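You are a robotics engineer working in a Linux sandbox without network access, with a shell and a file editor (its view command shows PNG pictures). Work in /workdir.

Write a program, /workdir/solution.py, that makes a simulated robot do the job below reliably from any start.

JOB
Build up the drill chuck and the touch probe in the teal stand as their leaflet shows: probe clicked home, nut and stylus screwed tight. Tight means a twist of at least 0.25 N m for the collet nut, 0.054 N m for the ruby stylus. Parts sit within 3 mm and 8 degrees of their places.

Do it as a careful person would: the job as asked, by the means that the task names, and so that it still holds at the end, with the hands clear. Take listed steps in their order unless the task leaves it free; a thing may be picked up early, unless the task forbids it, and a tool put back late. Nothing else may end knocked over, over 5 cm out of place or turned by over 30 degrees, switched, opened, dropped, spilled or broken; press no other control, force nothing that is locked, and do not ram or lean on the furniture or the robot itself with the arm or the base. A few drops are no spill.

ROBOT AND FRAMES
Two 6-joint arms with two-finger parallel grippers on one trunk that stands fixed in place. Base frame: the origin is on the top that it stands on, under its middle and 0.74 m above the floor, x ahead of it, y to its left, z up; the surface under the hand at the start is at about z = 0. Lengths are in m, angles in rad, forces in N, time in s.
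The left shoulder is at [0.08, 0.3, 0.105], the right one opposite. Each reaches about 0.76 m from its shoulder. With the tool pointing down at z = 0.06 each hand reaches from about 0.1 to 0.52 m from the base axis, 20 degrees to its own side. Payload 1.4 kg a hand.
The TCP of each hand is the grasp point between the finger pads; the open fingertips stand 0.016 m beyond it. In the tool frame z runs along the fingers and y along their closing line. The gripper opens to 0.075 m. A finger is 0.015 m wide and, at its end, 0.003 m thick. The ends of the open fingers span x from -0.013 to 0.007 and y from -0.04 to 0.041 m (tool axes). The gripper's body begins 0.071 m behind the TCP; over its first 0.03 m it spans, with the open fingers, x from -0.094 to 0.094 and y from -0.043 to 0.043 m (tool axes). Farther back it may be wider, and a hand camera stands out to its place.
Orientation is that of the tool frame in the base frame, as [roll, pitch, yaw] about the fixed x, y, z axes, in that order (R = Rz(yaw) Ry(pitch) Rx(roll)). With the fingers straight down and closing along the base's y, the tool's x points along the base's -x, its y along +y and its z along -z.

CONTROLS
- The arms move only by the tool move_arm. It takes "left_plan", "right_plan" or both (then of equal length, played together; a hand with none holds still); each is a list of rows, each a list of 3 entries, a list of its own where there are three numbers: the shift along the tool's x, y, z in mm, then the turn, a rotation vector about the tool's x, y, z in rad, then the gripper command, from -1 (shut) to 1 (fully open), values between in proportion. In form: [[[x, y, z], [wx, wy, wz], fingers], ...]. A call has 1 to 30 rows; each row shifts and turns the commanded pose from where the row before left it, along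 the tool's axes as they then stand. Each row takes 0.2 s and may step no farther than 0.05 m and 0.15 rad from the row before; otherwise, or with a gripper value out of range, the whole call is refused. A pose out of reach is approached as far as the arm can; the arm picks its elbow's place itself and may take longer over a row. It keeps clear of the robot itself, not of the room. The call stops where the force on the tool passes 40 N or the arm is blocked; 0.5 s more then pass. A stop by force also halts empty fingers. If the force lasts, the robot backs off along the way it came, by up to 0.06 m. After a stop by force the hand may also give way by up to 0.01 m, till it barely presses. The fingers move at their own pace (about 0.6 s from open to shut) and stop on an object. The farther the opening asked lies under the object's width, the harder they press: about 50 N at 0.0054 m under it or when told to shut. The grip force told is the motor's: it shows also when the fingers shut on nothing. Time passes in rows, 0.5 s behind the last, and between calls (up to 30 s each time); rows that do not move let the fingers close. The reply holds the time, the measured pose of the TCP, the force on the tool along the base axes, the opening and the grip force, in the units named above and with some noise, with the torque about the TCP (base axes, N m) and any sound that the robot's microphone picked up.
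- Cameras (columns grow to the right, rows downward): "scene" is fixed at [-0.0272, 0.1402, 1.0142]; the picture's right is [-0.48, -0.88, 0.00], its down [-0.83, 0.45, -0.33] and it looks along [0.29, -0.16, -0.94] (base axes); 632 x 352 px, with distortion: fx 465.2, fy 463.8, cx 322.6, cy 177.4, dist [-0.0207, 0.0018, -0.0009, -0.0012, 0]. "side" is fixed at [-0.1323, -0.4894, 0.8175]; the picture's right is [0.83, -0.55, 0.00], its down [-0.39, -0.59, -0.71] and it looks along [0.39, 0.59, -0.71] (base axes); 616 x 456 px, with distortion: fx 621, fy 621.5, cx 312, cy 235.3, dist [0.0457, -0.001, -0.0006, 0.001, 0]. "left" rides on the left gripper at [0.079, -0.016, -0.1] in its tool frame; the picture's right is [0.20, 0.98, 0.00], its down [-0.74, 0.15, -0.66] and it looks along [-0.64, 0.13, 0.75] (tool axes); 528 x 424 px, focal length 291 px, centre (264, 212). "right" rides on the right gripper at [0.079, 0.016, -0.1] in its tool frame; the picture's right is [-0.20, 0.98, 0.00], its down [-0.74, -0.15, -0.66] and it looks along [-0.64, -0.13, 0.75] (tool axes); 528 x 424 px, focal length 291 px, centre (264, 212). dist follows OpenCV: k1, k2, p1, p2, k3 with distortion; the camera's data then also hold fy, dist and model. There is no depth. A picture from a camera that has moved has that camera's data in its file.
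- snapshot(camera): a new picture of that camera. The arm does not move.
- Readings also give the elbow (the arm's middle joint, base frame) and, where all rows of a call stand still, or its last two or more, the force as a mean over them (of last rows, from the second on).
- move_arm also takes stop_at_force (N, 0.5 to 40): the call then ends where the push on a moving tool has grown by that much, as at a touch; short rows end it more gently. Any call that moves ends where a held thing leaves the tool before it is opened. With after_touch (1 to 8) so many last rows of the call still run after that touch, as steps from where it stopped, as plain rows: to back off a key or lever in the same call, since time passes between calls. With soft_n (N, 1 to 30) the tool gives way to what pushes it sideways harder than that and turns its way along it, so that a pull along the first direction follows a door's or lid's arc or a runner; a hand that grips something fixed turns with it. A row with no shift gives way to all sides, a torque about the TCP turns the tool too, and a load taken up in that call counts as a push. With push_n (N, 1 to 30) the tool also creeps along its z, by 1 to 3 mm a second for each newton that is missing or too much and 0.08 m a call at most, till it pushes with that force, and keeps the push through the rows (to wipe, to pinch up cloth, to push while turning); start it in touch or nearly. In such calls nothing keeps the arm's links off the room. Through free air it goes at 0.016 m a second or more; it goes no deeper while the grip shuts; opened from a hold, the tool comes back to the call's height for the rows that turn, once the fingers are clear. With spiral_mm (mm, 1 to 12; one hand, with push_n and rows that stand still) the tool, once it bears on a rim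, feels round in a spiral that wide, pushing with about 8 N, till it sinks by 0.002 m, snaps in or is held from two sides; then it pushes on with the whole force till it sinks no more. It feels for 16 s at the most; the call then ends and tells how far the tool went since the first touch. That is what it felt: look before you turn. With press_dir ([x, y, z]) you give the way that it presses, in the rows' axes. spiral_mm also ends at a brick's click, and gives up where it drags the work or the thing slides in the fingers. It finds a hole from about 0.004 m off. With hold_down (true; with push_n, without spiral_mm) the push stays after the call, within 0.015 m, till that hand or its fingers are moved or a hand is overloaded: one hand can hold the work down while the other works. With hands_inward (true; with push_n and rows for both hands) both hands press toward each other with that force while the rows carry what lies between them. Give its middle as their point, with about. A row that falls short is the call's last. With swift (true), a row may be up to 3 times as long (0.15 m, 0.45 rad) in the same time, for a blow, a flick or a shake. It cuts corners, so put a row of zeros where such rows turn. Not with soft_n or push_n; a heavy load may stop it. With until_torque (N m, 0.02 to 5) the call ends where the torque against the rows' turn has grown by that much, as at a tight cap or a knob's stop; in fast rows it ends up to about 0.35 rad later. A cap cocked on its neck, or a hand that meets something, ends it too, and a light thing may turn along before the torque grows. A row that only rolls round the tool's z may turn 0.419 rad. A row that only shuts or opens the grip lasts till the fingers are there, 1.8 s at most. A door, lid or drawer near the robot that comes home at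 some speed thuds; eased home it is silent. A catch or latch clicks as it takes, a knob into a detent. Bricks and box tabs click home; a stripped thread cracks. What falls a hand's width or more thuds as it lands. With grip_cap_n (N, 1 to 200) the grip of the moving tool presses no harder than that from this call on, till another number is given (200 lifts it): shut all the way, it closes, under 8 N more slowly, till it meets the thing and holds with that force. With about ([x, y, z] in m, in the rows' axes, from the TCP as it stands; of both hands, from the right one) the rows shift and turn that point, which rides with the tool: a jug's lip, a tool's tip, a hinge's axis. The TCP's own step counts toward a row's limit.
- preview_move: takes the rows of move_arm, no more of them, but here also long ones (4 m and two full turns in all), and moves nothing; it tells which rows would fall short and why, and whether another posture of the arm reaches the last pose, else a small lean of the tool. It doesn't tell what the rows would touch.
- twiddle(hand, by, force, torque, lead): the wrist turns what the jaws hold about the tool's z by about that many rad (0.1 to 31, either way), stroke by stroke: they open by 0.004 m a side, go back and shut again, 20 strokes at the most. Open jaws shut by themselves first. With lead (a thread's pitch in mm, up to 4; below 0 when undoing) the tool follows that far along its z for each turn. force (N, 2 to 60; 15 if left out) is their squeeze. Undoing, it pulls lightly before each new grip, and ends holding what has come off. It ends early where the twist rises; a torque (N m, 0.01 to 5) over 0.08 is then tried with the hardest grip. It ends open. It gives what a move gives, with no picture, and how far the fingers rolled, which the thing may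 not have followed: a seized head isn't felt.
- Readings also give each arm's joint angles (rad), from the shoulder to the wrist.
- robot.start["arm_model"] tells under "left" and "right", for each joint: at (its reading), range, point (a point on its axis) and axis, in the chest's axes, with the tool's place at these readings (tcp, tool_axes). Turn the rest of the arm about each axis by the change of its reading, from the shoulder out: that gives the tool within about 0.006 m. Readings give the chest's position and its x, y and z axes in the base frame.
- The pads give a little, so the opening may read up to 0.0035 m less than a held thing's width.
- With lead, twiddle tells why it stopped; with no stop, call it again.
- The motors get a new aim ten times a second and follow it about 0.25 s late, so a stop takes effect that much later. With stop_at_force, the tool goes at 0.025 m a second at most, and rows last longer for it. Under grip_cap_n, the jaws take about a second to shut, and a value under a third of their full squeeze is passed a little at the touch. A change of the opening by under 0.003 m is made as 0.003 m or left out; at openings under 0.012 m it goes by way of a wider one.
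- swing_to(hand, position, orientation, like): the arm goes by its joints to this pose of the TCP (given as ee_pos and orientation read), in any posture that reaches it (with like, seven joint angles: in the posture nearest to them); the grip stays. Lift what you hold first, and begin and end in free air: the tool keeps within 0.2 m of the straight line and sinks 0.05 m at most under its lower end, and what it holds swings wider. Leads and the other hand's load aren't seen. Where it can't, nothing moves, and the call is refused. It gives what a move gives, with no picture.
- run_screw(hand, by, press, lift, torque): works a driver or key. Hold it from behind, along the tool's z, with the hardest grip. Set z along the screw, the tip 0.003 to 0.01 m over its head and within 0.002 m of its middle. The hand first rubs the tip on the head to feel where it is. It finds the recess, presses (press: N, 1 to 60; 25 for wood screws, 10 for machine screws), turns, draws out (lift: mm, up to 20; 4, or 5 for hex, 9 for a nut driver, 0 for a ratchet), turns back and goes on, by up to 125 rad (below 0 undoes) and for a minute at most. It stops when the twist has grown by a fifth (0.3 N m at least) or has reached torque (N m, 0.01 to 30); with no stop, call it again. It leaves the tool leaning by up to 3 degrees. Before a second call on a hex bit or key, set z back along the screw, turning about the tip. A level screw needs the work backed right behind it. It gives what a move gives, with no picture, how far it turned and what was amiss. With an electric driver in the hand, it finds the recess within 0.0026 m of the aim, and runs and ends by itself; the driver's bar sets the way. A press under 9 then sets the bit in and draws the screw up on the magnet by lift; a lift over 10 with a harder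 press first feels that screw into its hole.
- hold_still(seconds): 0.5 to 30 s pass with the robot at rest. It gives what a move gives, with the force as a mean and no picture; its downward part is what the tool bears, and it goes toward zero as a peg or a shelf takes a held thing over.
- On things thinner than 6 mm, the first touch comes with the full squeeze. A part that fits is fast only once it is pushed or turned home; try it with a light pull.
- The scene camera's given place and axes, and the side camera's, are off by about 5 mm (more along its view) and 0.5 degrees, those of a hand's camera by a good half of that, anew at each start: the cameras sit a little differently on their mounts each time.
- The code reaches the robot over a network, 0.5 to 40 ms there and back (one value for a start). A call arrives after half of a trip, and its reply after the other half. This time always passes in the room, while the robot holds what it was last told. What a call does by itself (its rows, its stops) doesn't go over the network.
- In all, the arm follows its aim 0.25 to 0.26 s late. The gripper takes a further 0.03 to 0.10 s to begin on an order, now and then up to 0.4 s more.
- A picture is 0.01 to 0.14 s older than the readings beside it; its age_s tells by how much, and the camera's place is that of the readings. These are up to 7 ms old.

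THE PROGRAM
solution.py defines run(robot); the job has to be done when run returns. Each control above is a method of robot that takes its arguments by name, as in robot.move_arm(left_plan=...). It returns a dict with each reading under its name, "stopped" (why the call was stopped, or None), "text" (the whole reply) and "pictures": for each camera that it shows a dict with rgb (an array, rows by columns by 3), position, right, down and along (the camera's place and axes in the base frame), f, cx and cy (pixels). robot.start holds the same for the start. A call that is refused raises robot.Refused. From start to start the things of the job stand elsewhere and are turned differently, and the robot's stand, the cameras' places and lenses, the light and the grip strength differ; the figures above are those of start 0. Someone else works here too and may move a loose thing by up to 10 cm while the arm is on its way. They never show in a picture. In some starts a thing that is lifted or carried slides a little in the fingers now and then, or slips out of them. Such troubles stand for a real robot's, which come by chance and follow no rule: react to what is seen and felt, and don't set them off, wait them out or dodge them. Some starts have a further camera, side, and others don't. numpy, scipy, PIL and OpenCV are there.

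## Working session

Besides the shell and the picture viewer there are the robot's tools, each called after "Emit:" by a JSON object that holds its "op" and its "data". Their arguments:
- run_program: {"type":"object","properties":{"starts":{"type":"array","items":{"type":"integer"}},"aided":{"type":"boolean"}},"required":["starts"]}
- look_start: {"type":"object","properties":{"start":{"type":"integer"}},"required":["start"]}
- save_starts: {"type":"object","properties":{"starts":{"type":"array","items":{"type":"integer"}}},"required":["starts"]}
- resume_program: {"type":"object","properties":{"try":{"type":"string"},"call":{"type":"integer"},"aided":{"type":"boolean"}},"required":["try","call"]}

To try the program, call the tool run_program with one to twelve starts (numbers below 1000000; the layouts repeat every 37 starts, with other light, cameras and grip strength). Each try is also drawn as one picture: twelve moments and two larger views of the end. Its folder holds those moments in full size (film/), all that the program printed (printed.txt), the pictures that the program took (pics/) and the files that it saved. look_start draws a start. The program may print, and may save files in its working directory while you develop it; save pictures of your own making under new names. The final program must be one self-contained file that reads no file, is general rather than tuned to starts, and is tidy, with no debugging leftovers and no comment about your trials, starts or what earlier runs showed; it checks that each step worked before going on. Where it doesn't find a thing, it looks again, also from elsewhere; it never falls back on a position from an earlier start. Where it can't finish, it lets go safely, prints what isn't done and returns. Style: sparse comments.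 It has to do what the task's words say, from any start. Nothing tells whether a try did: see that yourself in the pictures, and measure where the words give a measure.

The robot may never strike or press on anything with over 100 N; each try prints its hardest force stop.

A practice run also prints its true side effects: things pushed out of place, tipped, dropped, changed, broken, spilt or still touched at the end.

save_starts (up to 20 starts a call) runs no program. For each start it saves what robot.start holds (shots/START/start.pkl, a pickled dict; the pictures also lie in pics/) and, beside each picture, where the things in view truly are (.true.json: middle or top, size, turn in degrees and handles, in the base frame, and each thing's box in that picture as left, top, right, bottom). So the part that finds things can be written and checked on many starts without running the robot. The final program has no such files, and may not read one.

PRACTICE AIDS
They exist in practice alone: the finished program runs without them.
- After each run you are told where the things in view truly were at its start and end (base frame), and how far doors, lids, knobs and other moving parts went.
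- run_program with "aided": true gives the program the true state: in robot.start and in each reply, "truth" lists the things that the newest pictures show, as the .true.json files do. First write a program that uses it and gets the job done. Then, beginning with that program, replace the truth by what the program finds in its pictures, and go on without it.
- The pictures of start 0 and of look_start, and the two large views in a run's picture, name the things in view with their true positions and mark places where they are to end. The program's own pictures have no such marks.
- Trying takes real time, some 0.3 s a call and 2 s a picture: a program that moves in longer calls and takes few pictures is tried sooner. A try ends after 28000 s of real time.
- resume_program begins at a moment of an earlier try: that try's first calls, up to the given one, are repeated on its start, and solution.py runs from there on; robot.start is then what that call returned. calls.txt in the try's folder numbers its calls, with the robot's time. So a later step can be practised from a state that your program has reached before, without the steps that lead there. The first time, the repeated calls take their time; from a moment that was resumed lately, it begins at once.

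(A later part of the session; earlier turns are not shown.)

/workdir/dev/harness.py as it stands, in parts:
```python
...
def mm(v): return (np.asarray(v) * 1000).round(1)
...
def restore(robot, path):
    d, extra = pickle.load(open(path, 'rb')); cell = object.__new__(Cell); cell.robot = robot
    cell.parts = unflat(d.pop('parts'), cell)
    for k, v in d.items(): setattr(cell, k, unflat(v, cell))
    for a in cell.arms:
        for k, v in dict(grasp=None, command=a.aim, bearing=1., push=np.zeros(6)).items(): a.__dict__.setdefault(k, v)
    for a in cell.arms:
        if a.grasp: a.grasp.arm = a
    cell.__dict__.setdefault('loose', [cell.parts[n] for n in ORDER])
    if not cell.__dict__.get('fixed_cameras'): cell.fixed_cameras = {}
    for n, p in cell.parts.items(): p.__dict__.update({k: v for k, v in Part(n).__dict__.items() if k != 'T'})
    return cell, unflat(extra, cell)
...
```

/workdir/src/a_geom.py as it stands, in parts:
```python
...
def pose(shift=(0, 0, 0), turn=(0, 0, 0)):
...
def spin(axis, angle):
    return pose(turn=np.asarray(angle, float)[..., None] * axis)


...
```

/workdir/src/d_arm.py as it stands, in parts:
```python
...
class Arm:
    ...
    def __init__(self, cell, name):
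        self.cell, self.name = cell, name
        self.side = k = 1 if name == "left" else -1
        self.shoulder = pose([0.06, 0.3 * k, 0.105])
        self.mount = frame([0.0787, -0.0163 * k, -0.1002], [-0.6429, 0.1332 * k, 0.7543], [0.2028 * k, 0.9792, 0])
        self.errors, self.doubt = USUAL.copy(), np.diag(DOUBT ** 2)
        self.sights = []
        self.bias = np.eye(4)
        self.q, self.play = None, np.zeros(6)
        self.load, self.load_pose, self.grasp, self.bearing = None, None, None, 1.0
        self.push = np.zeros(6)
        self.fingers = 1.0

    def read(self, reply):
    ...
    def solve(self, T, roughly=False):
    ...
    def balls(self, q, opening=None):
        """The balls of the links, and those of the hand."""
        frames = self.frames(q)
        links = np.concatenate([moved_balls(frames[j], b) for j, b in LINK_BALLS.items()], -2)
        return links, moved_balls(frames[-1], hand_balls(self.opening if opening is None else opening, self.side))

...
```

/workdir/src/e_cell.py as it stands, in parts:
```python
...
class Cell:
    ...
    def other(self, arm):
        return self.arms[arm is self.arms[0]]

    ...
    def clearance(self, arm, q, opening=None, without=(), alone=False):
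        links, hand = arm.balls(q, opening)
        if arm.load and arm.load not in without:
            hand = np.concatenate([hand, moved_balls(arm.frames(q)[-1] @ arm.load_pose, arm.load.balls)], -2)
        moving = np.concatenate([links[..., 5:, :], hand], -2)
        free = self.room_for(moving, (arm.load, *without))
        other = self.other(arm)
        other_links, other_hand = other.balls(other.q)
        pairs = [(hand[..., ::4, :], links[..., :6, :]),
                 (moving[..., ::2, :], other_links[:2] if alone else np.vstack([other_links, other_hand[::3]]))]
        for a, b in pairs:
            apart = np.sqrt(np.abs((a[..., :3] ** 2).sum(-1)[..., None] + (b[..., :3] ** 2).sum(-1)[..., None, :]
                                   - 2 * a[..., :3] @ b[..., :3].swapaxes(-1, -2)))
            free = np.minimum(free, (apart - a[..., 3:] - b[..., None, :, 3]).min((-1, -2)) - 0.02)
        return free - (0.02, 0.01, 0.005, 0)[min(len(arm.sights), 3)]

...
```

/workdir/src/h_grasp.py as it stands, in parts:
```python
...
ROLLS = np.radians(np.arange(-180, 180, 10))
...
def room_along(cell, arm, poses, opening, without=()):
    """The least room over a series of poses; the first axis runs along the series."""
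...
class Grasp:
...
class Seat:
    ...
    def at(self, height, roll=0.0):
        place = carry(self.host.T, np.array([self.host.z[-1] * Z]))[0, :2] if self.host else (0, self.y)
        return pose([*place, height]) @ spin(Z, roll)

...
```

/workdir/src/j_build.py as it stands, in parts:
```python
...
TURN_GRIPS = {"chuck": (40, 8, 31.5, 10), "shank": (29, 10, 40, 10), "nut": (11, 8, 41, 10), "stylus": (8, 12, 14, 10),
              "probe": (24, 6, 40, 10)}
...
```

```bash
cd /workdir && cat src/a_geom.py src/f_survey.py dev/lib.py
```

```text
"""Builds up the drill chuck and the touch probe in the teal stand.

Everything is reckoned in the frame of the teal stand (origin under its middle, DRILL socket at +y).
The hand cameras measure the stands' edges, which calibrates the arms and places each picture.
"""
import cv2
import numpy as np
from numpy.linalg import inv, norm
from scipy.spatial.transform import Rotation

PI = np.pi
MM = 0.001
X, Y, Z = np.eye(3)


class Trouble(Exception):
    """A step went wrong; looking again and another go may mend it."""


# ---------------------------------------------------------------- geometry

def unit(v):
    return v / np.maximum(norm(v, axis=-1, keepdims=True), 1e-12)


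def pose(shift=(0, 0, 0), turn=(0, 0, 0)):
    shift, turn = np.broadcast_arrays(np.asarray(shift, float), np.asarray(turn, float))
    T = np.zeros(shift.shape[:-1] + (4, 4))
    T[..., :3, :3] = Rotation.from_rotvec(turn.reshape(-1, 3).copy()).as_matrix().reshape(shift.shape + (3,))
    T[..., :3, 3] = shift
    T[..., 3, 3] = 1
    return T


def spin(axis, angle):
    return pose(turn=np.asarray(angle, float)[..., None] * axis)


def frame(origin, z, x=(1, 0.013, 0.007)):
    z = unit(np.asarray(z, float))
    y = unit(np.cross(z, x))
    T = np.zeros(np.broadcast_shapes(np.shape(origin), y.shape)[:-1] + (4, 4))
    T[..., :3, 0], T[..., :3, 1], T[..., :3, 2], T[..., :3, 3] = np.cross(y, z), y, z, origin
    T[..., 3, 3] = 1
    return T


def carry(T, points):
    return points @ T[..., :3, :3].swapaxes(-1, -2) + T[..., None, :3, 3]


def rotvec(T):
    return Rotation.from_matrix(T[..., :3, :3].reshape(-1, 3, 3)).as_rotvec().reshape(T.shape[:-2] + (3,))


def gap(A, B):
    """Shift and turn, in world axes, that lead from pose A to pose B."""
    return np.concatenate([B[..., :3, 3] - A[..., :3, 3], rotvec(B @ inv(A))], -1)


def nudge(T, step):
    out = pose(turn=step[..., 3:]) @ T
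    out[..., :3, 3] = T[..., :3, 3] + step[..., :3]
    return out


def glide(A, B, n):
    return nudge(A, np.linspace(0, 1, n + 1)[1:, None] * gap(A, B))


def tilt(T):
    return np.arccos(np.clip(T[..., 2, 2], -1, 1))


def ramp(value, low, high):
    return np.clip((value - low) / (high - low), 0, 1)


def grid(*axes):
    return np.stack(np.meshgrid(*axes, indexing="ij"), -1).reshape(-1, len(axes))


# ---------------------------------------------------------------- the arm's build

JOINT_AT = np.array([[0, 0, 0], [20, 0, 0], [0, 0, 264], [245, 0, 60], [0, 0, -74], [0, 0, 0]]) * MM
JOINT_AXIS = np.array([Z, Y, Y, Y, X, Z])
LOW = np.array([-2.5, -1.5, -1.25, -3.07, -1.5, -2.03])
HIGH = np.array([2.5, 2.02, 1.45, -0.07, 1.5, 2.03])
FLANGE = pose([-0.044, 0, -0.1663], PI * Y)
LINK_MASS = [(1, 1.47, (0, 0, 0.13)), (2, 0.98, (0.12, 0, 0.054)), (3, 0.47, (0, 0, -0.058)), (5, 0.7, (0, 0, -0.07))]
FULL_OPEN = 0.075


def chain(q):
    """Frames of the six links and of the tool, from the shoulder."""
    steps = pose(JOINT_AT, q[..., None] * JOINT_AXIS)
    frames = [steps[..., 0, :, :]]
    for j in range(1, 6):
        frames.append(frames[-1] @ steps[..., j, :, :])
    return frames + [frames[-1] @ FLANGE]


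def joints_for(T):
    """Joint angles for tool poses given from the shoulder; NaN where out of reach."""
    H = T @ inv(FLANGE)
    x, y, z = np.moveaxis(H[..., :3, 3], -1, 0)
    heading = np.arctan2(y, x)
    M = spin(Z, -heading) @ H
    pitch = np.arctan2(M[..., 0, 2], M[..., 2, 2])
    u, v = np.hypot(x, y) - 0.02 + 0.074 * np.sin(pitch), z + 0.074 * np.cos(pitch)
    upper, fore = 0.264, np.hypot(0.245, 0.06)
    with np.errstate(invalid="ignore"):
        bend = np.arccos((u * u + v * v - upper ** 2 - fore ** 2) / (2 * upper * fore))
    shoulder = np.arctan2(u, v) - np.arctan2(fore * np.sin(bend), upper + fore * np.cos(bend))
    elbow = bend + np.arctan2(0.06, 0.245) - PI / 2
    return np.stack([heading, shoulder, elbow, pitch - shoulder - elbow, -np.arcsin(np.clip(M[..., 1, 2], -1, 1)),
                     np.arctan2(M[..., 1, 0], M[..., 1, 1])], -1)


def jacobian(frames):
    axes = np.stack([F[..., :3, :3] @ axis for F, axis in zip(frames, JOINT_AXIS)], -2)
    levers = np.stack([frames[-1][..., :3, 3] - F[..., :3, 3] for F in frames[:6]], -2)
    return np.concatenate([np.cross(axes, levers), axes], -1).swapaxes(-1, -2)


def nimbleness(q):
    """Near zero where the arm is close to a posture that it can't be steered in."""
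    return np.linalg.svd(jacobian(chain(q)), compute_uv=False)[..., -1]


def slack(q):
    return np.nan_to_num(np.minimum(q - LOW, HIGH - q).min(-1), nan=-1)


def weight_torque(frames, weights):
    torque = np.zeros(frames[0].shape[:-2] + (6,))
    for link, mass, centre in weights:
        at = carry(frames[link], np.array([centre]))[..., 0, :]
        for j in range(1, min(link, 5) + 1):
            lever = np.cross(at - frames[j][..., :3, 3], -9.81 * mass * Z)
            torque[..., j] += (lever * (frames[j][..., :3, :3] @ JOINT_AXIS[j])).sum(-1)
    return torque


def beads(a, b, n):
    return np.linspace(a, b, n) * MM


def finger_balls():
    """Balls (x, y, z, radius) that fill a finger whose pad lies in the plane y = 0."""
    rows = []
    for z, back, front, thick, n in [(14, -4, 5, 4, 4), (10, -9, 5, 5, 4), (5, -14, 5, 7, 4), (-1, -19, 4, 9, 4),
                                     (-8, -24, 4, 11, 4), (-17, -30, 3, 14, 4), (-28, -38, 1, 18, 4),
                                     (-41, -52, -1, 23, 4), (-57, -80, -4, 31, 6)]:
        rows.append(beads([back, thick / 2, z, thick / 2], [front, thick / 2, z, thick / 2], n))
    return np.vstack(rows)


FINGER = finger_balls()
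PALM = np.vstack([beads([x, -34, z, 15], [x, 34, z, 15], 5) for x, z in ((-82, -74), (-58, -74), (-34, -77), (-12, -80))]
                 + [beads([-44, 0, -100, 30], [-44, 0, -166, 32], 4), beads([-80, 0, -95, 20], [-80, 0, -105, 20], 1)])
LINK_BALLS = {0: beads([0, 0, -70, 55], [10, 0, 0, 58], 2), 1: beads([0, 0, 50, 42], [0, 0, 264, 52], 6),
              2: beads([20, 0, 55, 48], [245, 0, 60, 42], 7),
              3: np.vstack([beads([60, 0, -74, 42], [45, 0, -25, 38], 2)])}


def hand_balls(opening, side):
    finger = FINGER + [0, opening / 2, 0, 0]
    camera = np.vstack([beads([-10, 0, -120, 9], [66, -15 * side, -114, 9], 7), beads([84, -17 * side, -108, 21], 0, 1)])
    return np.vstack([finger, finger * [1, -1, 1, 1], PALM, camera])


def moved_balls(T, balls):
    centres = carry(T, balls[:, :3])
    return np.concatenate([centres, np.broadcast_to(balls[:, 3:], centres.shape[:-1] + (1,))], -1)


# ---------------------------------------------------------------- getting to know the place

RESTING = np.array([0, -0.6, 0.1, -0.3, 0, 0])
LEAFLET_LEAN, LEAFLET_STRIPS = spin(Y, PI / 6), [(-0.22, 0.22), (-0.68, -0.42)]


def find_stands(view):
    """The stands' pose in the frame that the view's pose is given in, or None."""
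    stands = make_stands()
    red, green, blue = np.moveaxis(np.log(view.image + 8), -1, 0)
    places = grid(np.arange(0.1, 0.5, 0.006), np.arange(-0.5, 0.55, 0.006), [0])
    spots = np.array([(0, 0, 72), (24, 0, 72), (-24, 0, 72), (27, 25, 72), (-27, 25, 72), (27, -25, 72), (-27, -25, 72)]) * MM
    teal = np.sort(view.sample(np.minimum(green, blue) - red, view.project(places[:, None] + spots)), 1)[:, 2]
    places = places[np.argsort(-teal)[:500]]
    poses = pose(places[:, None], np.radians(np.arange(-30, 31, 2))[:, None] * Z).reshape(-1, 4, 4)
    stands.T = pose(places.mean(0))
    edges = stands.own_edges[~stands.hides(carry(stands.T, stands.own_edges[:, :3]), view.eye)]
    stands.T = poses[view.edge_score(view.edge_maps(1.2), edges[::len(edges) // 150 + 1], poses).argmax()]
    share, count, _ = fit_solid(stands, [view], [], np.diag([0.01, 0.01, 0.004, 0.005, 0.005, 0.03]) ** 2, (3, 3, 2, 2))
    return stands.T if share > 0.75 and count > 300 else None


def find_leaflet(views, y_from, y_to):
    """A leaning leaflet, or None."""
    sheet = Solid([(0, -212, 0), (60, 212, 307)], edges=outline([(0, -211, 6), (0, 211, 6), (0, 211, 307), (0, -211, 307)], 9))
    x, y, yaw = grid(np.arange(0.09, 0.27, 0.006), np.arange(y_from, y_to, 0.008), np.radians(np.arange(-16, 17, 2))).T
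    poses = pose(np.column_stack([x, y, 0 * x]), yaw[:, None] * Z) @ LEAFLET_LEAN
    sheet.T = poses[sum(view.edge_score(view.edge_maps(1.5), sheet.own_edges[::2], poses) for view in views).argmax()]
    share, count, _ = fit_solid(sheet, views, [], np.diag([0.01, 0.01, 0.002, 0.003, 0.01, 0.03]) ** 2, (3, 2, 2))
    return sheet if share * count > 35 and share > 0.6 else None


def fit_leaflets(cell, views):
    for i, strip in enumerate(LEAFLET_STRIPS, 2):
        sheet = find_leaflet([view for view in views if view.camera in cell.fixed_cameras], *strip)
        if sheet:
            fit_solid(sheet, views, [cell.stands], np.diag([0.006, 0.006, 0.001, 0.002, 0.003, 0.015]) ** 2, (9, 6, 4, 3))
            cell.furniture[i] = sheet
        say('  leaflet', sheet and mm(sheet.T[:3, 3]))  #D


def find_place(cell):
    """Raises the hands, and finds the stands and what else must be kept clear of."""
    for arm in cell.arms:
        arm.follow(arm.rows_through([arm.q - [0, 0.3, 0, 0, 0, 0]]))
    for headings in ((0.55, -0.55), (-0.7, -0.55), (0.55, 0.7), (0.0, 0.0)):
        for arm, heading in zip(cell.arms, headings):
            arm.follow(arm.rows_through([RESTING + [heading, 0, 0, 0, 0, 0]]))
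        cell.ask("hold_still", seconds=0.5)
        views = [cell.picture(name) for name in ("scene", "side") if name in cell.robot.start["pictures"]]
        found = [(view, T) for view in views for T in [find_stands(view)] if T is not None]
        if found:
            break
    else:
        raise Trouble("the teal stand was not found")
    T = found[0][1]
    cell.robot_pose = inv(frame(T[:3, 3] * [1, 1, 0], Z, T[:3, 0]))
    for view, T in found:
        view.T = inv(T) @ view.T
    views = [view for view, _ in found]
    cell.fixed_cameras = {view.camera: view.T for view in views}
    mounts = [[(15, y - 106, 0), (105, y + 106, 6)] for y in (-300, 300)]
    post = Solid(mounts, [(0, 0, 0, 35, 57, 57), (0, 0, 35, 110, 42, 42), (0, 0, 110, 560, 30, 30)], cell.robot_pose, dark=True)
    cell.keep_out = [Solid(cones=[(0, 0, 560, 900, 170, 170)], T=cell.robot_pose)]
    # Until a leaflet is made out, the whole strip where it may stand is kept clear.
    strips = [Solid([(0, a / MM - 210, 0), (60, b / MM + 210, 307)], T=pose([0.14, 0, 0]) @ LEAFLET_LEAN) for a, b in LEAFLET_STRIPS]
    cell.furniture = [post, Solid(BEYOND_PLATE), *strips]
    fit_leaflets(cell, views)
    return views


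def rest(cell, arm):
    """Takes an arm up and out of the way."""
    away = np.sign(cell.robot_pose[1, 3] + 0.3 * arm.side + 0.06 * arm.side)
    for heading in (0.7 * away, 0.4 * away, 0, -0.4 * away):
        q = RESTING + [heading, 0, 0, 0, 0, 0]
        if np.abs(arm.q - q).max() < 0.05 or cell.clearance(arm, q) > 0.03 and cell.travel(arm, q):
            return


def survey(cell, counts):
    """Pictures from both hands that between them calibrate the arms and show the whole bench."""
    spots = grid(np.arange(-0.28, 0.18, 0.035), np.arange(-0.32, 0.35, 0.035), [0.02])
    spots = spots[np.minimum.reduce([s.distance(spots) for s in [cell.stands] + cell.furniture]) > 0.008]
    marks = cell.stands.own_edges[::16, :3]
    shown, views = np.zeros(len(spots)), []
    for arm, count in zip(cell.arms, counts):
        for _ in range(count):
            targets = spots[np.argsort(shown + 0.3 * cell.random.random(len(spots)))[:6]] * cell.random.uniform(0, 0.8, (6, 1))
            q = np.vstack([cell.viewpoints(arm, target, 0.22, 0.42, 15, 0.4) for target in targets])
            if not len(q):
                continue
            T, J = arm.camera_slopes(q, arm.strain(q))
            learnt = np.linalg.slogdet(np.eye(6) + J @ arm.doubt @ J.swapaxes(1, 2) @ inv(PICTURE_SCATTER))[1]
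            seen = np.array([cell.sight_of(arm, one, np.vstack([spots, marks])) for one in q])
            sharp = seen[:, :len(spots)] * np.minimum(1, 0.33 / norm(spots - T[:, None, :3, 3], axis=-1)) ** 2
            marked = np.minimum(seen[:, len(spots):].sum(1) / (14 if arm.sights else 24), 1) ** 2
            score = marked * (learnt + 3) + 0.08 * sharp @ 0.3 ** shown - 1.5 * np.abs(q - arm.q).max(1)
            for i in np.argsort(-score)[:5]:
                if cell.travel(arm, q[i]):
                    views.append(cell.look(arm))
                    shown += sharp[i]
                    break
        rest(cell, arm)
        for view in views:
            if view.camera == arm.name and not view.placed:
                cell.place(arm, view)
    return [view for view in views if view.placed]
import sys,glob,pickle,json,time,os
for f in sorted(glob.glob('/workdir/src/[a-z]_*.py')): exec(compile(open(f).read(),f,'exec'))
np.set_printoptions(precision=4,suppress=True,linewidth=200)
LAY=pickle.load(open('/workdir/dev/layouts.pkl','rb'))
def origin(start): return np.array([.257,[t for t in LAY[start%37] if t['name']=='twist drill'][0]['centre'][1]+.2105,0])
def draw(v,pts=(),sc=2,col=(0,0,255),im=None,gamma=.8):
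    if im is None: im=cv2.resize((255*(v.rgb[...,::-1]/255)**gamma).astype(np.uint8),None,fx=sc,fy=sc,interpolation=cv2.INTER_CUBIC)
    if len(pts):
        for x,y in v.project(np.asarray(pts)[:,:3]): cv2.circle(im,(int(round(((x+.5)*sc-.5)*16)),int(round(((y+.5)*sc-.5)*16))),14,col,-1,cv2.LINE_AA,4)
    return im
def mont(ims,cols,name='/workdir/tmp/m.png'):
    h=max(i.shape[0] for i in ims);w=max(i.shape[1] for i in ims)
    ims=[cv2.copyMakeBorder(i,0,h-i.shape[0],0,w-i.shape[1],cv2.BORDER_CONSTANT) for i in ims]
    while len(ims)%cols: ims.append(ims[0]*0)
    cv2.imwrite(name,np.vstack([np.hstack(ims[r:r+cols]) for r in range(0,len(ims),cols)]))
def shot(i): return pickle.load(open(f'/workdir/shots/{i}/start.pkl','rb'))
exec(open('/workdir/dev/harness.py').read().replace("open('dev.txt', 'w')",'sys.stdout'))
```

```bash
cd /workdir && cat src/g_find.py src/c_view.py
```

```text
# ---------------------------------------------------------------- finding the parts

BENCH = (-0.31, -0.37), (0.2, 0.4)


def cover(view, solids):
    """For each pixel, the height from which on nothing known stands before a point seen there."""
    width, height = view.size
    rays = view.rays(grid(np.arange(1, height, 3), np.arange(1, width, 3))[:, ::-1].astype(float))
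    levels = np.full(len(rays), 9, np.float32)
    for level in (0.001, 0.011, 0.021, 0.04, 0.075):
        todo = np.flatnonzero((levels == 9) & (rays[:, 2] < -0.1))
        points = view.eye + rays[todo] * ((level - view.eye[2]) / rays[todo, 2:])
        free = (points[:, 0] > -0.335) & (points[:, 0] < 0.38) & (np.abs(points[:, 1]) < 0.55)
        for solid in solids:
            hidden = np.flatnonzero(free)[solid.hides(points[free], view.eye)]
            free[hidden] = False
            levels[todo[hidden]] -= solid.dark
        levels[todo[free]] = level
    levels = cv2.resize(levels.reshape(len(range(1, height, 3)), -1), (width, height), interpolation=cv2.INTER_NEAREST)
    return np.where(view.robot_depth > 8, cv2.dilate(levels, np.ones((5, 5))), 9)


def colour_evidence(view, solids):
    """For each material, how much a pixel speaks for it rather than for the bench or a known thing; last, the cover."""
    levels = cover(view, solids)
    bare = levels < 0.005
    if bare.sum() < 500:
        return np.full((6, *levels.shape), 9, np.float32)
    tone = np.log(view.image + 6)
    red, green, blue = np.moveaxis(tone - np.median(tone[bare], 0), -1, 0)
    light, cold, greenish = (red + green + blue) / 3, blue - red, green - (red + blue) / 2
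    is_blue = ramp(cold, 0.95, 1.25) * ramp(greenish, 0.2, 0.12)
    is_teal = ramp(cold, 0.6, 0.85) * ramp(greenish, 0.08, 0.16)
    is_gold = ramp(cold, -0.15, -0.35) * ramp(greenish, 0.06, 0.16)
    is_ruby = ramp(greenish, -0.15, -0.3)
    is_grey = ramp(cold, 0.15, 0.35) * ramp(cold, 1.2, 0.95) * (1 - is_ruby)
    is_dark = ramp(light, -0.2, -0.5) * np.maximum(is_grey, ramp(light, -0.9, -1.2)) * (1 - is_teal)
    is_brown = 1 - np.maximum.reduce([ramp(cold, 0.15, 0.35), is_gold, is_ruby, is_dark])
    match = np.array([is_grey * (1 - 0.3 * is_dark) * (1 - is_teal), np.maximum(is_dark, 0.4 * is_grey), is_blue, is_gold, is_ruby])
    usual = np.where(bare, is_brown, np.maximum(is_grey * (1 - is_dark), is_teal))
    return np.concatenate([match * (1 - usual) - (1 - match) * (0.4 + 0.6 * usual), levels[None]]).astype(np.float32)


def weigh(view, evidence, material, points):
    """The evidence for the materials at these points and how far it counts, each by the view's sharpness there."""
    pixels, depth = view.project(points), view.depth(points)
    x, y = np.moveaxis(np.rint(np.clip(pixels, 0, view.size - 1)).astype(int), -1, 0)
    weight = (np.abs(pixels - view.size / 2) < view.size / 2).all(-1) * (depth > 0.04) * np.minimum(view.focal[0] / 1000 / depth, 1)
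    weight *= points[..., 2] > evidence[-1, y, x] - 0.005
    return weight * evidence[material, y, x], weight


def colour_score(part, poses, views, evidence, every=1, only=None):
    total, count, beside = 0, 0.1 * len(views), np.arange(0, 48, every) % 3 == 0
    for view, maps in zip(views, evidence):
        eye = ((view.eye - poses[:, :3, 3])[:, None] @ poses[:, :3, :3])[:, 0] - part.middle * Z
        i = np.rint(np.arccos(unit(eye)[:, 2]) * 12 / PI).astype(int)
        points = carry(poses @ spin(Z, np.arctan2(eye[:, 1], eye[:, 0])), part.spots[i, ::every])
        material = part.spot_material[i, ::every]
        votes, weights = np.array(weigh(view, maps, material, points)) * (1 if only is None else 2 * (material == only))
        share = part.area[i] / part.area.max()
        total += share * (votes[:, ~beside].mean(1) - 0.7 * np.maximum(votes[:, beside], 0).mean(1))
        count += share * weights[:, ~beside].mean(1)
    return total / count


def likely_poses(cell, part, views, evidence, around, reach):
    """For each way that the part can rest, the few poses that the pictures' colours speak for most."""
    pitch = min(0.007, part.r.max() / 2)
    places = grid(*(np.arange(a, b, pitch) for a, b in zip(*BENCH)))
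    places = places[norm(places - around[:2], axis=1) < reach]
    telling = [np.array([(maps[part.own] + maps[part.material].max(0)) / 2, maps[-1]]) for maps in evidence]

    def scores(guesses, every=1):
        return colour_score(part, part.at_rest(*guesses.T, lean), views, evidence, every)

    for lean in part.rests if len(places) else ():
        lying = np.sin(lean) > 0.1
        marks = carry(part.at_rest(*places.T, 0 * places[:, 0], lean), np.array([part.mark * Z]))[:, 0]
        free = np.minimum.reduce([s.distance(marks) for s in cell.solids(part) + cell.furniture]) > 0.4 * part.radius(part.mark)
        votes, weights = sum(np.array(weigh(view, maps, 0, marks)) for view, maps in zip(views, telling))
        marks = marks[np.argsort(-votes / (weights + 0.1 * len(views)) - 9 * free)[:300]]
        guesses = np.vstack([marks * [1, 1, 0] + heading * Z for heading in np.arange(24 if lying else 1) * PI / 12])
        guesses = guesses[np.argsort(-scores(guesses, 4))[:500]]
        guesses = guesses[np.argsort(-scores(guesses))]
        for _ in range(3):
            best = guesses[0]
            guesses = np.vstack([guesses[(norm(guesses[:, :2] - best[:2], axis=1) > 0.015) | (np.cos(guesses[:, 2] - best[2]) < 0.8)], best])
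            for size in (1, 0.4):
                tries = np.vstack([best, best + size * cell.random.normal(size=(60, 3)) * [pitch / 2, pitch / 2, 0.12]])
                best = tries[scores(tries).argmax()]
            yield part.at_rest(*best, lean)


def rest_doubt(T):
    turn = np.diag([0.03, 0.03, 0.06] if np.sin(tilt(T)) > 0.1 else [0.01] * 3) ** 2
    return np.block([[np.diag([0.003, 0.003, 0.001]) ** 2, 0 * turn], [0 * turn, turn]])


def locate(cell, part, views, around=np.zeros(3), reach=1.0, first=()):
    """Looks for a part in the pictures, to begin with in the poses first. Its pose is None afterwards if they don't show it."""
    solids = cell.solids(part) + cell.furniture
    evidence = [colour_evidence(view, solids) for view in views]

    def fit(T):
        part.T = T
        share, count, _ = fit_solid(part, views, solids, rest_doubt(T), (7, 5, 3, 2, 2), part.middle)
        share *= count / (count + 2 * len(views) + 10)
        colour, own = (colour_score(part, part.T[None], views, evidence, only=only)[0] for only in (None, part.own))
        say('     fit', part.name, mm(part.T[:3, 3]), part.T[:3, 2].round(2), np.round([colour, own, share, count], 2)) if share > .5 and colour > 0 else 0  #D
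        return (colour + share if share > 0.55 and own > -0.1 and colour > 0.02 else -1), part.T

    best = max(map(fit, first), key=lambda result: result[0], default=(-1,))
    if best[0] < 0:
        poses = np.array(list(likely_poses(cell, part, views, evidence, around, reach))).reshape(-1, 4, 4)
        poses = poses[np.argsort(-colour_score(part, poses, views, evidence))[:7]] if len(poses) else poses
        shaken = [nudge(T, cell.random.multivariate_normal(np.zeros(6), rest_doubt(T))) for T in poses[:2] for _ in range(2)]
        best = max(map(fit, [*poses, *shaken]), key=lambda result: result[0], default=best)
    part.T = best[1] if best[0] > 0 else None


def spread_in(T, shifts, turns):
    """Doubt in a pose, from its sizes along and about the axes of the frame T."""
    R = np.kron(np.eye(2), T[:3, :3])
    return R @ np.diag(np.r_[np.broadcast_to(shifts, 3), np.broadcast_to(turns, 3)] ** 2) @ R.T


def refit(cell, part, views, spread, pivot=None):
    """Finds a part anew near where it is thought to be. Returns the share of its outline that fits."""
    solids, expected = cell.solids(part) + cell.furniture, part.T
    shift = pose((part.middle if pivot is None else pivot) * Z)
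    shown = [(view, placed(inv(expected), view.edges_of(part, solids))) for view in views]
    shown = [(view, edges[::len(edges) // 80 + 1]) for view, edges in shown if len(edges) > 5]
    if not shown:
        return 0.0
    steps = cell.random.multivariate_normal(np.zeros(6), 2 * spread, 1500)
    for blur, size in ((2.5, 0.4), (1.2, 0.2), (1.2, 0.1), (1.2, 0)):
        poses = nudge(expected @ shift, steps) @ inv(shift)
        score = np.mean([view.edge_score(view.edge_maps(blur), edges, poses) for view, edges in shown], 0)
        best = steps[np.argsort(0.0006 * (steps @ inv(spread) * steps).sum(1) - score)[:25]]
        steps = np.vstack([best, np.tile(best, (30, 1)) + size * cell.random.multivariate_normal(np.zeros(6), spread, 750)])
    results = []
    for step in [np.zeros(6), *best[:9:3]]:
        part.T = nudge(expected @ shift, step) @ inv(shift)
        share, count, _ = fit_solid(part, views, solids, spread, (4, 3, 2, 2), shift[2, 3], expected)
        results.append((share * count / (count + 5), part.T))
    share, T = max(results, key=lambda result: result[0])
    part.T = frame(T[:3, 3], T[:3, 2], expected[:3, 0])
    return share


def take_stock(cell, part, views, around=np.zeros(3), reach=1.0):
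    """Finds a part in new pictures, and with it the loose ones that are not where they were."""
    fit_leaflets(cell, views)
    missing = [part]
    for other in cell.loose:
        if other is not part and other.T is not None and sum(len(v.edges_of(other, cell.solids() + cell.furniture)) for v in views) > 60:
            thought = other.T
            if refit(cell, other, views, rest_doubt(thought) / 3) < 0.45:
                missing.append(other)
            other.T = thought
    last_seen = [one.T for one in missing]
    for one in missing:
        one.T = None
    for one, T in sorted(zip(missing, last_seen), key=lambda pair: -pair[0].mass):
        if one is part:
            locate(cell, part, views, around, reach, known_places(cell, part))
        else:
            locate(cell, one, views, T[:3, 3], 0.15)
            one.T = T if one.T is None else one.T


def known_places(cell, part):
    """The part's seat, if its turn has come, and the hole in the plate that is made for it."""
    places = [pose(PLATE_HOLES[part.name])] if part.name in PLATE_HOLES else []
    if part is cell.loose[0]:
        seat = Seat(cell, part)
        places += [seat.at(height) for height in (seat.home, seat.release + 0.004)]
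    return places


def search(cell, part, around=None):
    """Takes new pictures until they show a part: first of the place where it is likely to be, then of the whole bench."""
    def from_afar():
        return [cell.picture(name, T) for name, T in cell.fixed_cameras.items()]

    part.T, cell.floor, views = None, 0.055, []
    say(' search', part.name, around)  #D
    try:
        if around is not None:
            spots = around * [1, 1, 0] + grid(*[np.linspace(-0.09, 0.09, 7)] * 2, [0.025])
            for arm in cell.arms:
                views += filter(None, [cell.observe(arm, spots, views, 0.22, 0.6)])
                rest(cell, arm)
            take_stock(cell, part, views + from_afar(), around, 0.17)
        for _ in range(3):
            if part.T is None:
                views = survey(cell, (4, 4))
                take_stock(cell, part, views + from_afar())
    finally:
        cell.floor = 0
    check(cell, cell.robot.truth, [p.name for p in cell.loose])  #D
    if part.T is None:
        raise Trouble(f"the {part.name} was not found")


# ---------------------------------------------------------------- pictures

def placed(T, edges):
    return np.hstack([carry(T, edges[:, :3]), edges[:, 3:] @ T[:3, :3].T])


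def soft_weight(error, scale):
    return 1 / (1 + (error / scale) ** 2) ** 2


class View:
    """One picture with its camera's pose T and the robot's balls that may hide things in it."""

    def __init__(self, picture, camera, T=None):
        self.camera, self.placed, self.maps = camera, False, {}
        self.rgb = np.asarray(picture["rgb"])
        self.image = cv2.GaussianBlur(self.rgb.astype(np.float32), (0, 0), 0.6)
        self.T = frame(picture["position"], picture["along"], picture["right"]) if T is None else T
        self.focal = np.array([picture["f"], picture.get("fy", picture["f"])])
        self.centre = np.array([picture["cx"], picture["cy"]]) - 0.5
        self.distortion = picture.get("dist")
        self.size = np.array(self.rgb.shape[1::-1])
        self.robot_depth = np.full(self.rgb.shape[:2], 9, np.float32)

    @property
    def eye(self):
        return self.T[:3, 3]

    def depth(self, points):
        return (points - self.eye) @ self.T[:3, 2]

    def project(self, points):
        c = (points - self.eye) @ self.T[:3, :3]
        x = np.clip(c[..., :2] / np.maximum(c[..., 2:], 1e-3), -9, 9)
        if self.distortion is not None:
            k1, k2, p1, p2, k3 = self.distortion
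            r2 = np.minimum((x * x).sum(-1, keepdims=True), 2)
            x = x * (1 + r2 * (k1 + r2 * (k2 + r2 * k3))) + 2 * x[..., :1] * x[..., 1:] * [p1, p2] + (r2 + 2 * x * x) * [p2, p1]
        return x * self.focal + self.centre

    def rays(self, pixels):
        def through(p):
            return np.column_stack([(p - self.centre) / self.focal, np.ones(len(p))]) @ self.T[:3, :3].T
        return through(2 * pixels - self.project(self.eye + through(pixels)))

    def block_out(self, balls):
        balls = balls[self.depth(balls[:, :3]) > 1.2 * balls[:, 3]]
        balls = balls[np.argsort(-self.depth(balls[:, :3]))]
        rims = carry(frame(balls[:, :3], balls[:, :3] - self.eye), circle(0, 0, 0, 1.05, 12)[:, :3])
        rims = balls[:, None, :3] + (rims - balls[:, None, :3]) * balls[:, None, 3:]
        for rim, depth in zip(self.project(rims), self.depth(balls[:, :3])):
            cv2.fillConvexPoly(self.robot_depth, np.rint(rim).astype(np.int32), float(depth))
        self.robot_depth = cv2.erode(self.robot_depth, np.ones((7, 7)))

    def sample(self, layer, pixels):
        i = np.rint(np.clip(pixels, 0, self.size - 1)).astype(int)
        return layer[i[..., 1], i[..., 0]]

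    def sees(self, points, solids):
        pixels, depth = self.project(points), self.depth(points)
        seen = (pixels > 3).all(-1) & (pixels < self.size - 4).all(-1) & (depth > 0.03) & (points[:, 2] > -0.001)
        seen &= self.sample(self.robot_depth, pixels) > depth + 0.012
        for solid in solids:
            seen[seen] = ~solid.hides(points[seen], self.eye)
        return seen

    def edges_of(self, solid, solids):
        edges = placed(solid.T, solid.edges(carry(inv(solid.T), self.eye[None])[0]))
        return edges[self.sees(edges[:, :3], [solid] + [s for s in solids if s is not solid])]

    def crossings(self, edges):
        """Pixels of edge samples, their normals, and how many pixels a shift moves them along those."""
        points = edges[:, :3]
        pixels = self.project(points)
        slopes = np.stack([self.project(points + 1e-5 * axis) - pixels for axis in (X, Y, Z)], -1) / 1e-5
        along = unit((slopes @ edges[:, 3:, None])[..., 0])
        normals = along[:, ::-1] * [-1, 1]
        return pixels, normals, (normals[:, None] @ slopes)[:, 0]

    def offsets(self, pixels, normals, reach):
        """Distance along each normal to the likeliest colour step, and a weight for it."""
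        s = np.arange(-reach - 1.5, reach + 1.6, 0.5)
        profile = 0
        for k in (-1.2, 0, 1.2):
            at = ((pixels + k * normals[:, ::-1] * [1, -1])[:, None] + s[:, None] * normals[:, None]).astype(np.float32)
            profile = profile + cv2.remap(self.image, at[..., 0], at[..., 1], cv2.INTER_CUBIC, borderMode=cv2.BORDER_REPLICATE) / 3
        step = norm(profile[:, 2:] - profile[:, :-2], axis=2)
        s, middle = s[2:-2], step[:, 1:-1]
        score = (middle >= step[:, :-2]) * (middle > step[:, 2:]) * np.sqrt(middle) * np.exp(-(s / reach) ** 2)
        i, j = np.arange(len(pixels)), score.argmax(1)
        a, b, c = step[i, j], step[i, j + 1], step[i, j + 2]
        weight = (score[i, j] > 0) * np.clip((b - 3) / 9, 0, 1)
        return (weight > 0) * (s[j] + 0.25 * (a - c) / np.minimum(a - 2 * b + c, -1e-6)), weight

    def edge_maps(self, blur):
        """How much each pixel looks like an edge, for eight directions of its normal."""
        if blur in self.maps:
            return self.maps[blur]
        gx, gy = cv2.Sobel(self.image, -1, 1, 0) / 8, cv2.Sobel(self.image, -1, 0, 1) / 8
        maps = []
        for a in np.arange(8, dtype=np.float32) * np.float32(PI / 8):
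            c, s = np.cos(a), np.sin(a)
            m = np.maximum(norm(gx * c + gy * s, axis=2) - 1.5 * norm(gy * c - gx * s, axis=2) - 1, 0)
            m = m / (m + 4) * (self.robot_depth > 8)
            maps.append(cv2.GaussianBlur(m, (0, 0), blur) - 0.7 * cv2.GaussianBlur(m, (0, 0), 4 * blur))
        self.maps = {blur: np.array(maps)}
        return self.maps[blur]

    def edge_score(self, maps, edges, poses):
        pixels = self.project(carry(poses, edges[:, :3]))
        along = self.project(carry(poses, edges[:, :3] + MM * edges[:, 3:])) - pixels
        way = np.rint(np.arctan2(along[..., 0], -along[..., 1]) / (PI / 8)).astype(int) % 8
        i = np.rint(np.clip(pixels, 0, self.size - 1)).astype(int)
        return (maps[way, i[..., 1], i[..., 0]] * (np.abs(i - pixels) < 1).all(-1)).mean(-1)

    def aim_at(self, edges, spread, count, random):
        """Searches the camera's likely poses for the one that puts the edges where the picture has them."""
        coarse, fine = self.edge_maps(3.5), self.edge_maps(1.5)
        steps = random.multivariate_normal(np.zeros(6), 2 * spread, count)
        middle = edges[:, :3].mean(0) - self.eye
        for maps, size in ((coarse, 1), (coarse, 0.6), (fine, 0.3), (fine, 0.15), (fine, 0)):
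            best = steps[np.argsort(-self.edge_score(maps, edges, self.T @ inv(nudge(self.T, steps))))[:40]]
            turns = size * random.normal(size=(40, 40, 3)) * 0.03
            shifts = size * random.normal(size=(40, 40, 3)) * 0.004 - np.cross(turns, middle)
            steps = np.vstack([best, (best[:, None] + np.concatenate([shifts, turns], -1)).reshape(-1, 6)])
        self.T = nudge(self.T, best[0])


def solve_edges(J, offset, weight, reach, prior, pull):
    """Robust step that brings edge samples onto the picture's edges; also its information and the share that fits."""
    step = np.zeros(J.shape[1])
    for _ in range(6):
        w = 2 * weight * soft_weight(offset - J @ step, max(reach / 4, 0.6))
        information = J.T @ (J * w[:, None])
        step = np.linalg.solve(information + prior, J.T @ (w * offset) + prior @ pull)
    return step, information, (weight > 0.3) & (np.abs(offset - J @ step) < 1)


def place_camera(view, stands, solids, expected, spread, reaches):
    """Fits the camera's pose to the stands' edges. Returns their information and which of them fit."""
    information, fits = np.zeros((6, 6)), np.zeros(0, bool)
    for reach in reaches:
        edges = view.edges_of(stands, solids)
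        if len(edges) < 25:
            return np.zeros((6, 6)), np.zeros(0, bool)
        pixels, normals, slopes = view.crossings(edges)
        J = -np.hstack([slopes, np.cross(edges[:, :3] - view.eye, slopes)])
        step, information, fits = solve_edges(J, *view.offsets(pixels, normals, reach), reach, inv(spread), gap(view.T, expected))
        view.T = nudge(view.T, step)
    return information, fits


def fit_solid(solid, views, solids, spread, reaches=(5, 3, 2, 2), pivot=0.0, expected=None):
    """Fits a thing's pose to its edges; spread is the doubt in its pose, about the point pivot on its axis.

    Returns the share of the edge samples that fit, their number, and the doubt that remains.
    """
    shift = pose(pivot * Z)
    expected = (solid.T if expected is None else expected) @ shift
    for reach in reaches:
        T, rows = solid.T @ shift, []
        for view in views:
            edges = view.edges_of(solid, solids)
            if len(edges):
                pixels, normals, slopes = view.crossings(edges)
                rows.append(np.column_stack([slopes, np.cross(edges[:, :3] - T[:3, 3], slopes), *view.offsets(pixels, normals, reach)]))
        if not rows:
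            return 0.0, 0, spread
        rows = np.vstack(rows)
        step, information, fits = solve_edges(rows[:, :6], rows[:, 6], rows[:, 7], reach, inv(spread), gap(T, expected))
        solid.T = nudge(T, step) @ inv(shift)
    return fits.mean(), len(fits), inv(information + inv(spread))
```

```bash
cd /workdir && python - <<'E'
import re
p='src/e_cell.py';s=open(p).read()
old=s[s.index("        other = self.other(arm)\n        other_links"):s.index("        return free - (0.02, 0.01")]
new='''        other = self.other(arm)
        other_links, other_hand = other.balls(other.q)
        others = other_links[:2] if alone and not other.helping else np.vstack([other_links, other_hand[::3]])
        for a, b, margin in ((hand[..., ::4, :], links[..., :6, :], 0.02), (moving[..., ::2, :], others, 0.012 if other.helping else 0.02)):
            apart = np.sqrt(np.abs((a[..., :3] ** 2).sum(-1)[..., None] + (b[..., :3] ** 2).sum(-1)[..., None, :]
                                   - 2 * a[..., :3] @ b[..., :3].swapaxes(-1, -2)))
            free = np.minimum(free, (apart - a[..., 3:] - b[..., None, :, 3]).min((-1, -2)) - margin)
'''
s=s.replace(old,new);open(p,'w').write(s)
p='src/d_arm.py';s=open(p).read()
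s=s.replace("        self.fingers = 1.0\n","        self.fingers, self.helping = 1.0, False\n");open(p,'w').write(s)
p='dev/harness.py';s=open(p).read()
s=s.replace("dict(grasp=None, command","dict(helping=False, grasp=None, command");open(p,'w').write(s)
E
cat > dev/two.py <<'E'
exec(open('/workdir/dev/lib.py').read())
for run in ('027_start7','027_start4','027_start19'):
    cell,_=restore(None,'/workdir/runs/%s/before_stylus.pkl'%run)
    probe,part=cell.parts['probe'],cell.parts['stylus'];seat=Seat(cell,part);part.T=seat.at(.164)
    print(run,mm(cell.robot_pose[:3,3]))
    for helper in cell.arms:
        arm=cell.other(helper);arm.helping=False;q0=helper.q
        for lean in np.radians([58,72,90,105,-72,-90]):
            g=Grasp(helper,(20,6,40,10),lean)
            T=probe.T@spin(Z,ROLLS)@g.hold
            room=room_along(cell,helper,np.array([T,T@pose(-.04*Z)]),g.opening,(probe,))
            ok=np.flatnonzero(room>.002);out=[]
            for i in ok[::2]:
                helper.q=helper.solve(T[i]);helper.opening=.04;helper.helping=True;best=[]
                for l in np.radians([10,18,26,34,42]):
                    gr=Grasp(arm,TURN_GRIPS['stylus'],l);U=seat.at(.164,ROLLS)@gr.hold
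                    free=np.tile(room_along(cell,arm,np.array([U,pose(-.003*Z)@U,U@pose(-.04*Z)]),gr.opening,(part,))>.0005,2)
                    best.append(10*(max(np.argmin(free[i:]) for i in range(36))-1))
                out.append((round(np.degrees(np.arctan2(-T[i,1,2],-T[i,0,2]))),[int(b) for b in best]))
            helper.q=q0;helper.helping=False
            print(' ',helper.name,np.degrees(lean).round(),out)
E
python dev/two.py
```

```text
027_start7 [-260.8  -11.7    0. ]
  left 58.0 [(141, [-10, -10, -10, -10, -10]), (161, [-10, -10, -10, -10, -10]), (-179, [-10, -10, -10, -10, -10])]
  left 72.0 [(141, [-10, -10, -10, -10, -10]), (161, [-10, -10, -10, -10, -10])]
  left 90.0 [(151, [-10, 50, 60, 60, 50])]
  left 105.0 []
  left -72.0 []
  left -90.0 []
  right 58.0 [(171, [-10, -10, -10, -10, -10]), (-169, [-10, -10, -10, -10, -10]), (-149, [-10, -10, -10, -10, -10]), (-129, [-10, -10, -10, -10, -10]), (-109, [-10, -10, -10, -10, -10]), (-89, [-10, -10, -10, -10, -10]), (-69, [-10, -10, -10, -10, -10])]
  right 72.0 [(-179, [-10, -10, -10, -10, -10]), (-159, [-10, -10, -10, -10, -10]), (-139, [-10, -10, -10, -10, -10]), (-119, [-10, -10, -10, -10, -10]), (-99, [-10, -10, -10, -10, -10])]
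  right 90.0 [(-169, [-10, 40, 60, 60, 60]), (-99, [-10, 10, 30, 40, 40])]
  right 105.0 []
  right -72.0 []
  right -90.0 []
027_start4 [-268.5  -68.9    0. ]
  left 58.0 [(141, [-10, -10, -10, -10, -10]), (161, [-10, -10, -10, -10, -10]), (-179, [-10, -10, -10, -10, -10])]
  left 72.0 [(141, [-10, -10, -10, -10, -10]), (161, [-10, -10, -10, -10, -10])]
  left 90.0 [(151, [-10, 40, 60, 60, 50])]
  left 105.0 []
  left -72.0 []
  left -90.0 []
  right 58.0 [(171, [-10, -10, -10, -10, -10]), (-169, [-10, -10, -10, -10, -10]), (-149, [-10, -10, -10, -10, -10]), (-129, [-10, -10, -10, -10, -10]), (-109, [-10, -10, -10, -10, -10]), (-89, [-10, -10, -10, -10, -10]), (-69, [-10, -10, -10, -10, -10]), (-49, [-10, -10, -10, -10, -10])]
  right 72.0 [(-179, [-10, -10, -10, -10, -10]), (-159, [-10, -10, -10, -10, -10]), (-139, [-10, -10, -10, -10, -10]), (-119, [-10, -10, -10, -10, -10]), (-99, [-10, -10, -10, -10, -10]), (-79, [-10, -10, -10, -10, -10]), (-59, [-10, -10, -10, -10, -10])]
  right 90.0 [(-159, [-10, 50, 60, 60, 60]), (-139, [-10, 60, 60, 60, 60]), (-109, [-10, 30, 40, 50, 50]), (-89, [-10, 10, 20, 30, 30])]
  right 105.0 []
  right -72.0 [(-59, [-10, -10, 0, 70, 110])]
  right -90.0 []
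027_start19 [-252.8  -13.5    0. ]
  left 58.0 [(131, [-10, -10, -10, -10, -10]), (151, [-10, -10, -10, -10, -10]), (171, [-10, -10, -10, -10, -10]), (-169, [-10, -10, -10, -10, -10])]
  left 72.0 [(141, [-10, -10, -10, -10, -10]), (161, [-10, -10, -10, -10, -10])]
  left 90.0 [(151, [-10, 40, 60, 60, 50])]
  left 105.0 []
  left -72.0 []
  left -90.0 []
  right 58.0 [(171, [-10, -10, -10, -10, -10]), (-169, [-10, -10, -10, -10, -10]), (-149, [-10, -10, -10, -10, -10]), (-129, [-10, -10, -10, -10, -10]), (-109, [-10, -10, -10, -10, -10]), (-89, [-10, -10, -10, -10, -10]), (-69, [-10, -10, -10, -10, -10])]
  right 72.0 [(-159, [-10, -10, -10, -10, -10]), (-139, [-10, -10, -10, -10, -10]), (-119, [-10, -10, -10, -10, -10]), (-99, [-10, -10, -10, -10, -10]), (-79, [-10, -10, -10, -10, -10])]
  right 90.0 [(-159, [-10, 30, 60, 60, 60]), (-99, [-10, 0, 30, 30, 40])]
  right 105.0 []
  right -72.0 []
  right -90.0 []
```

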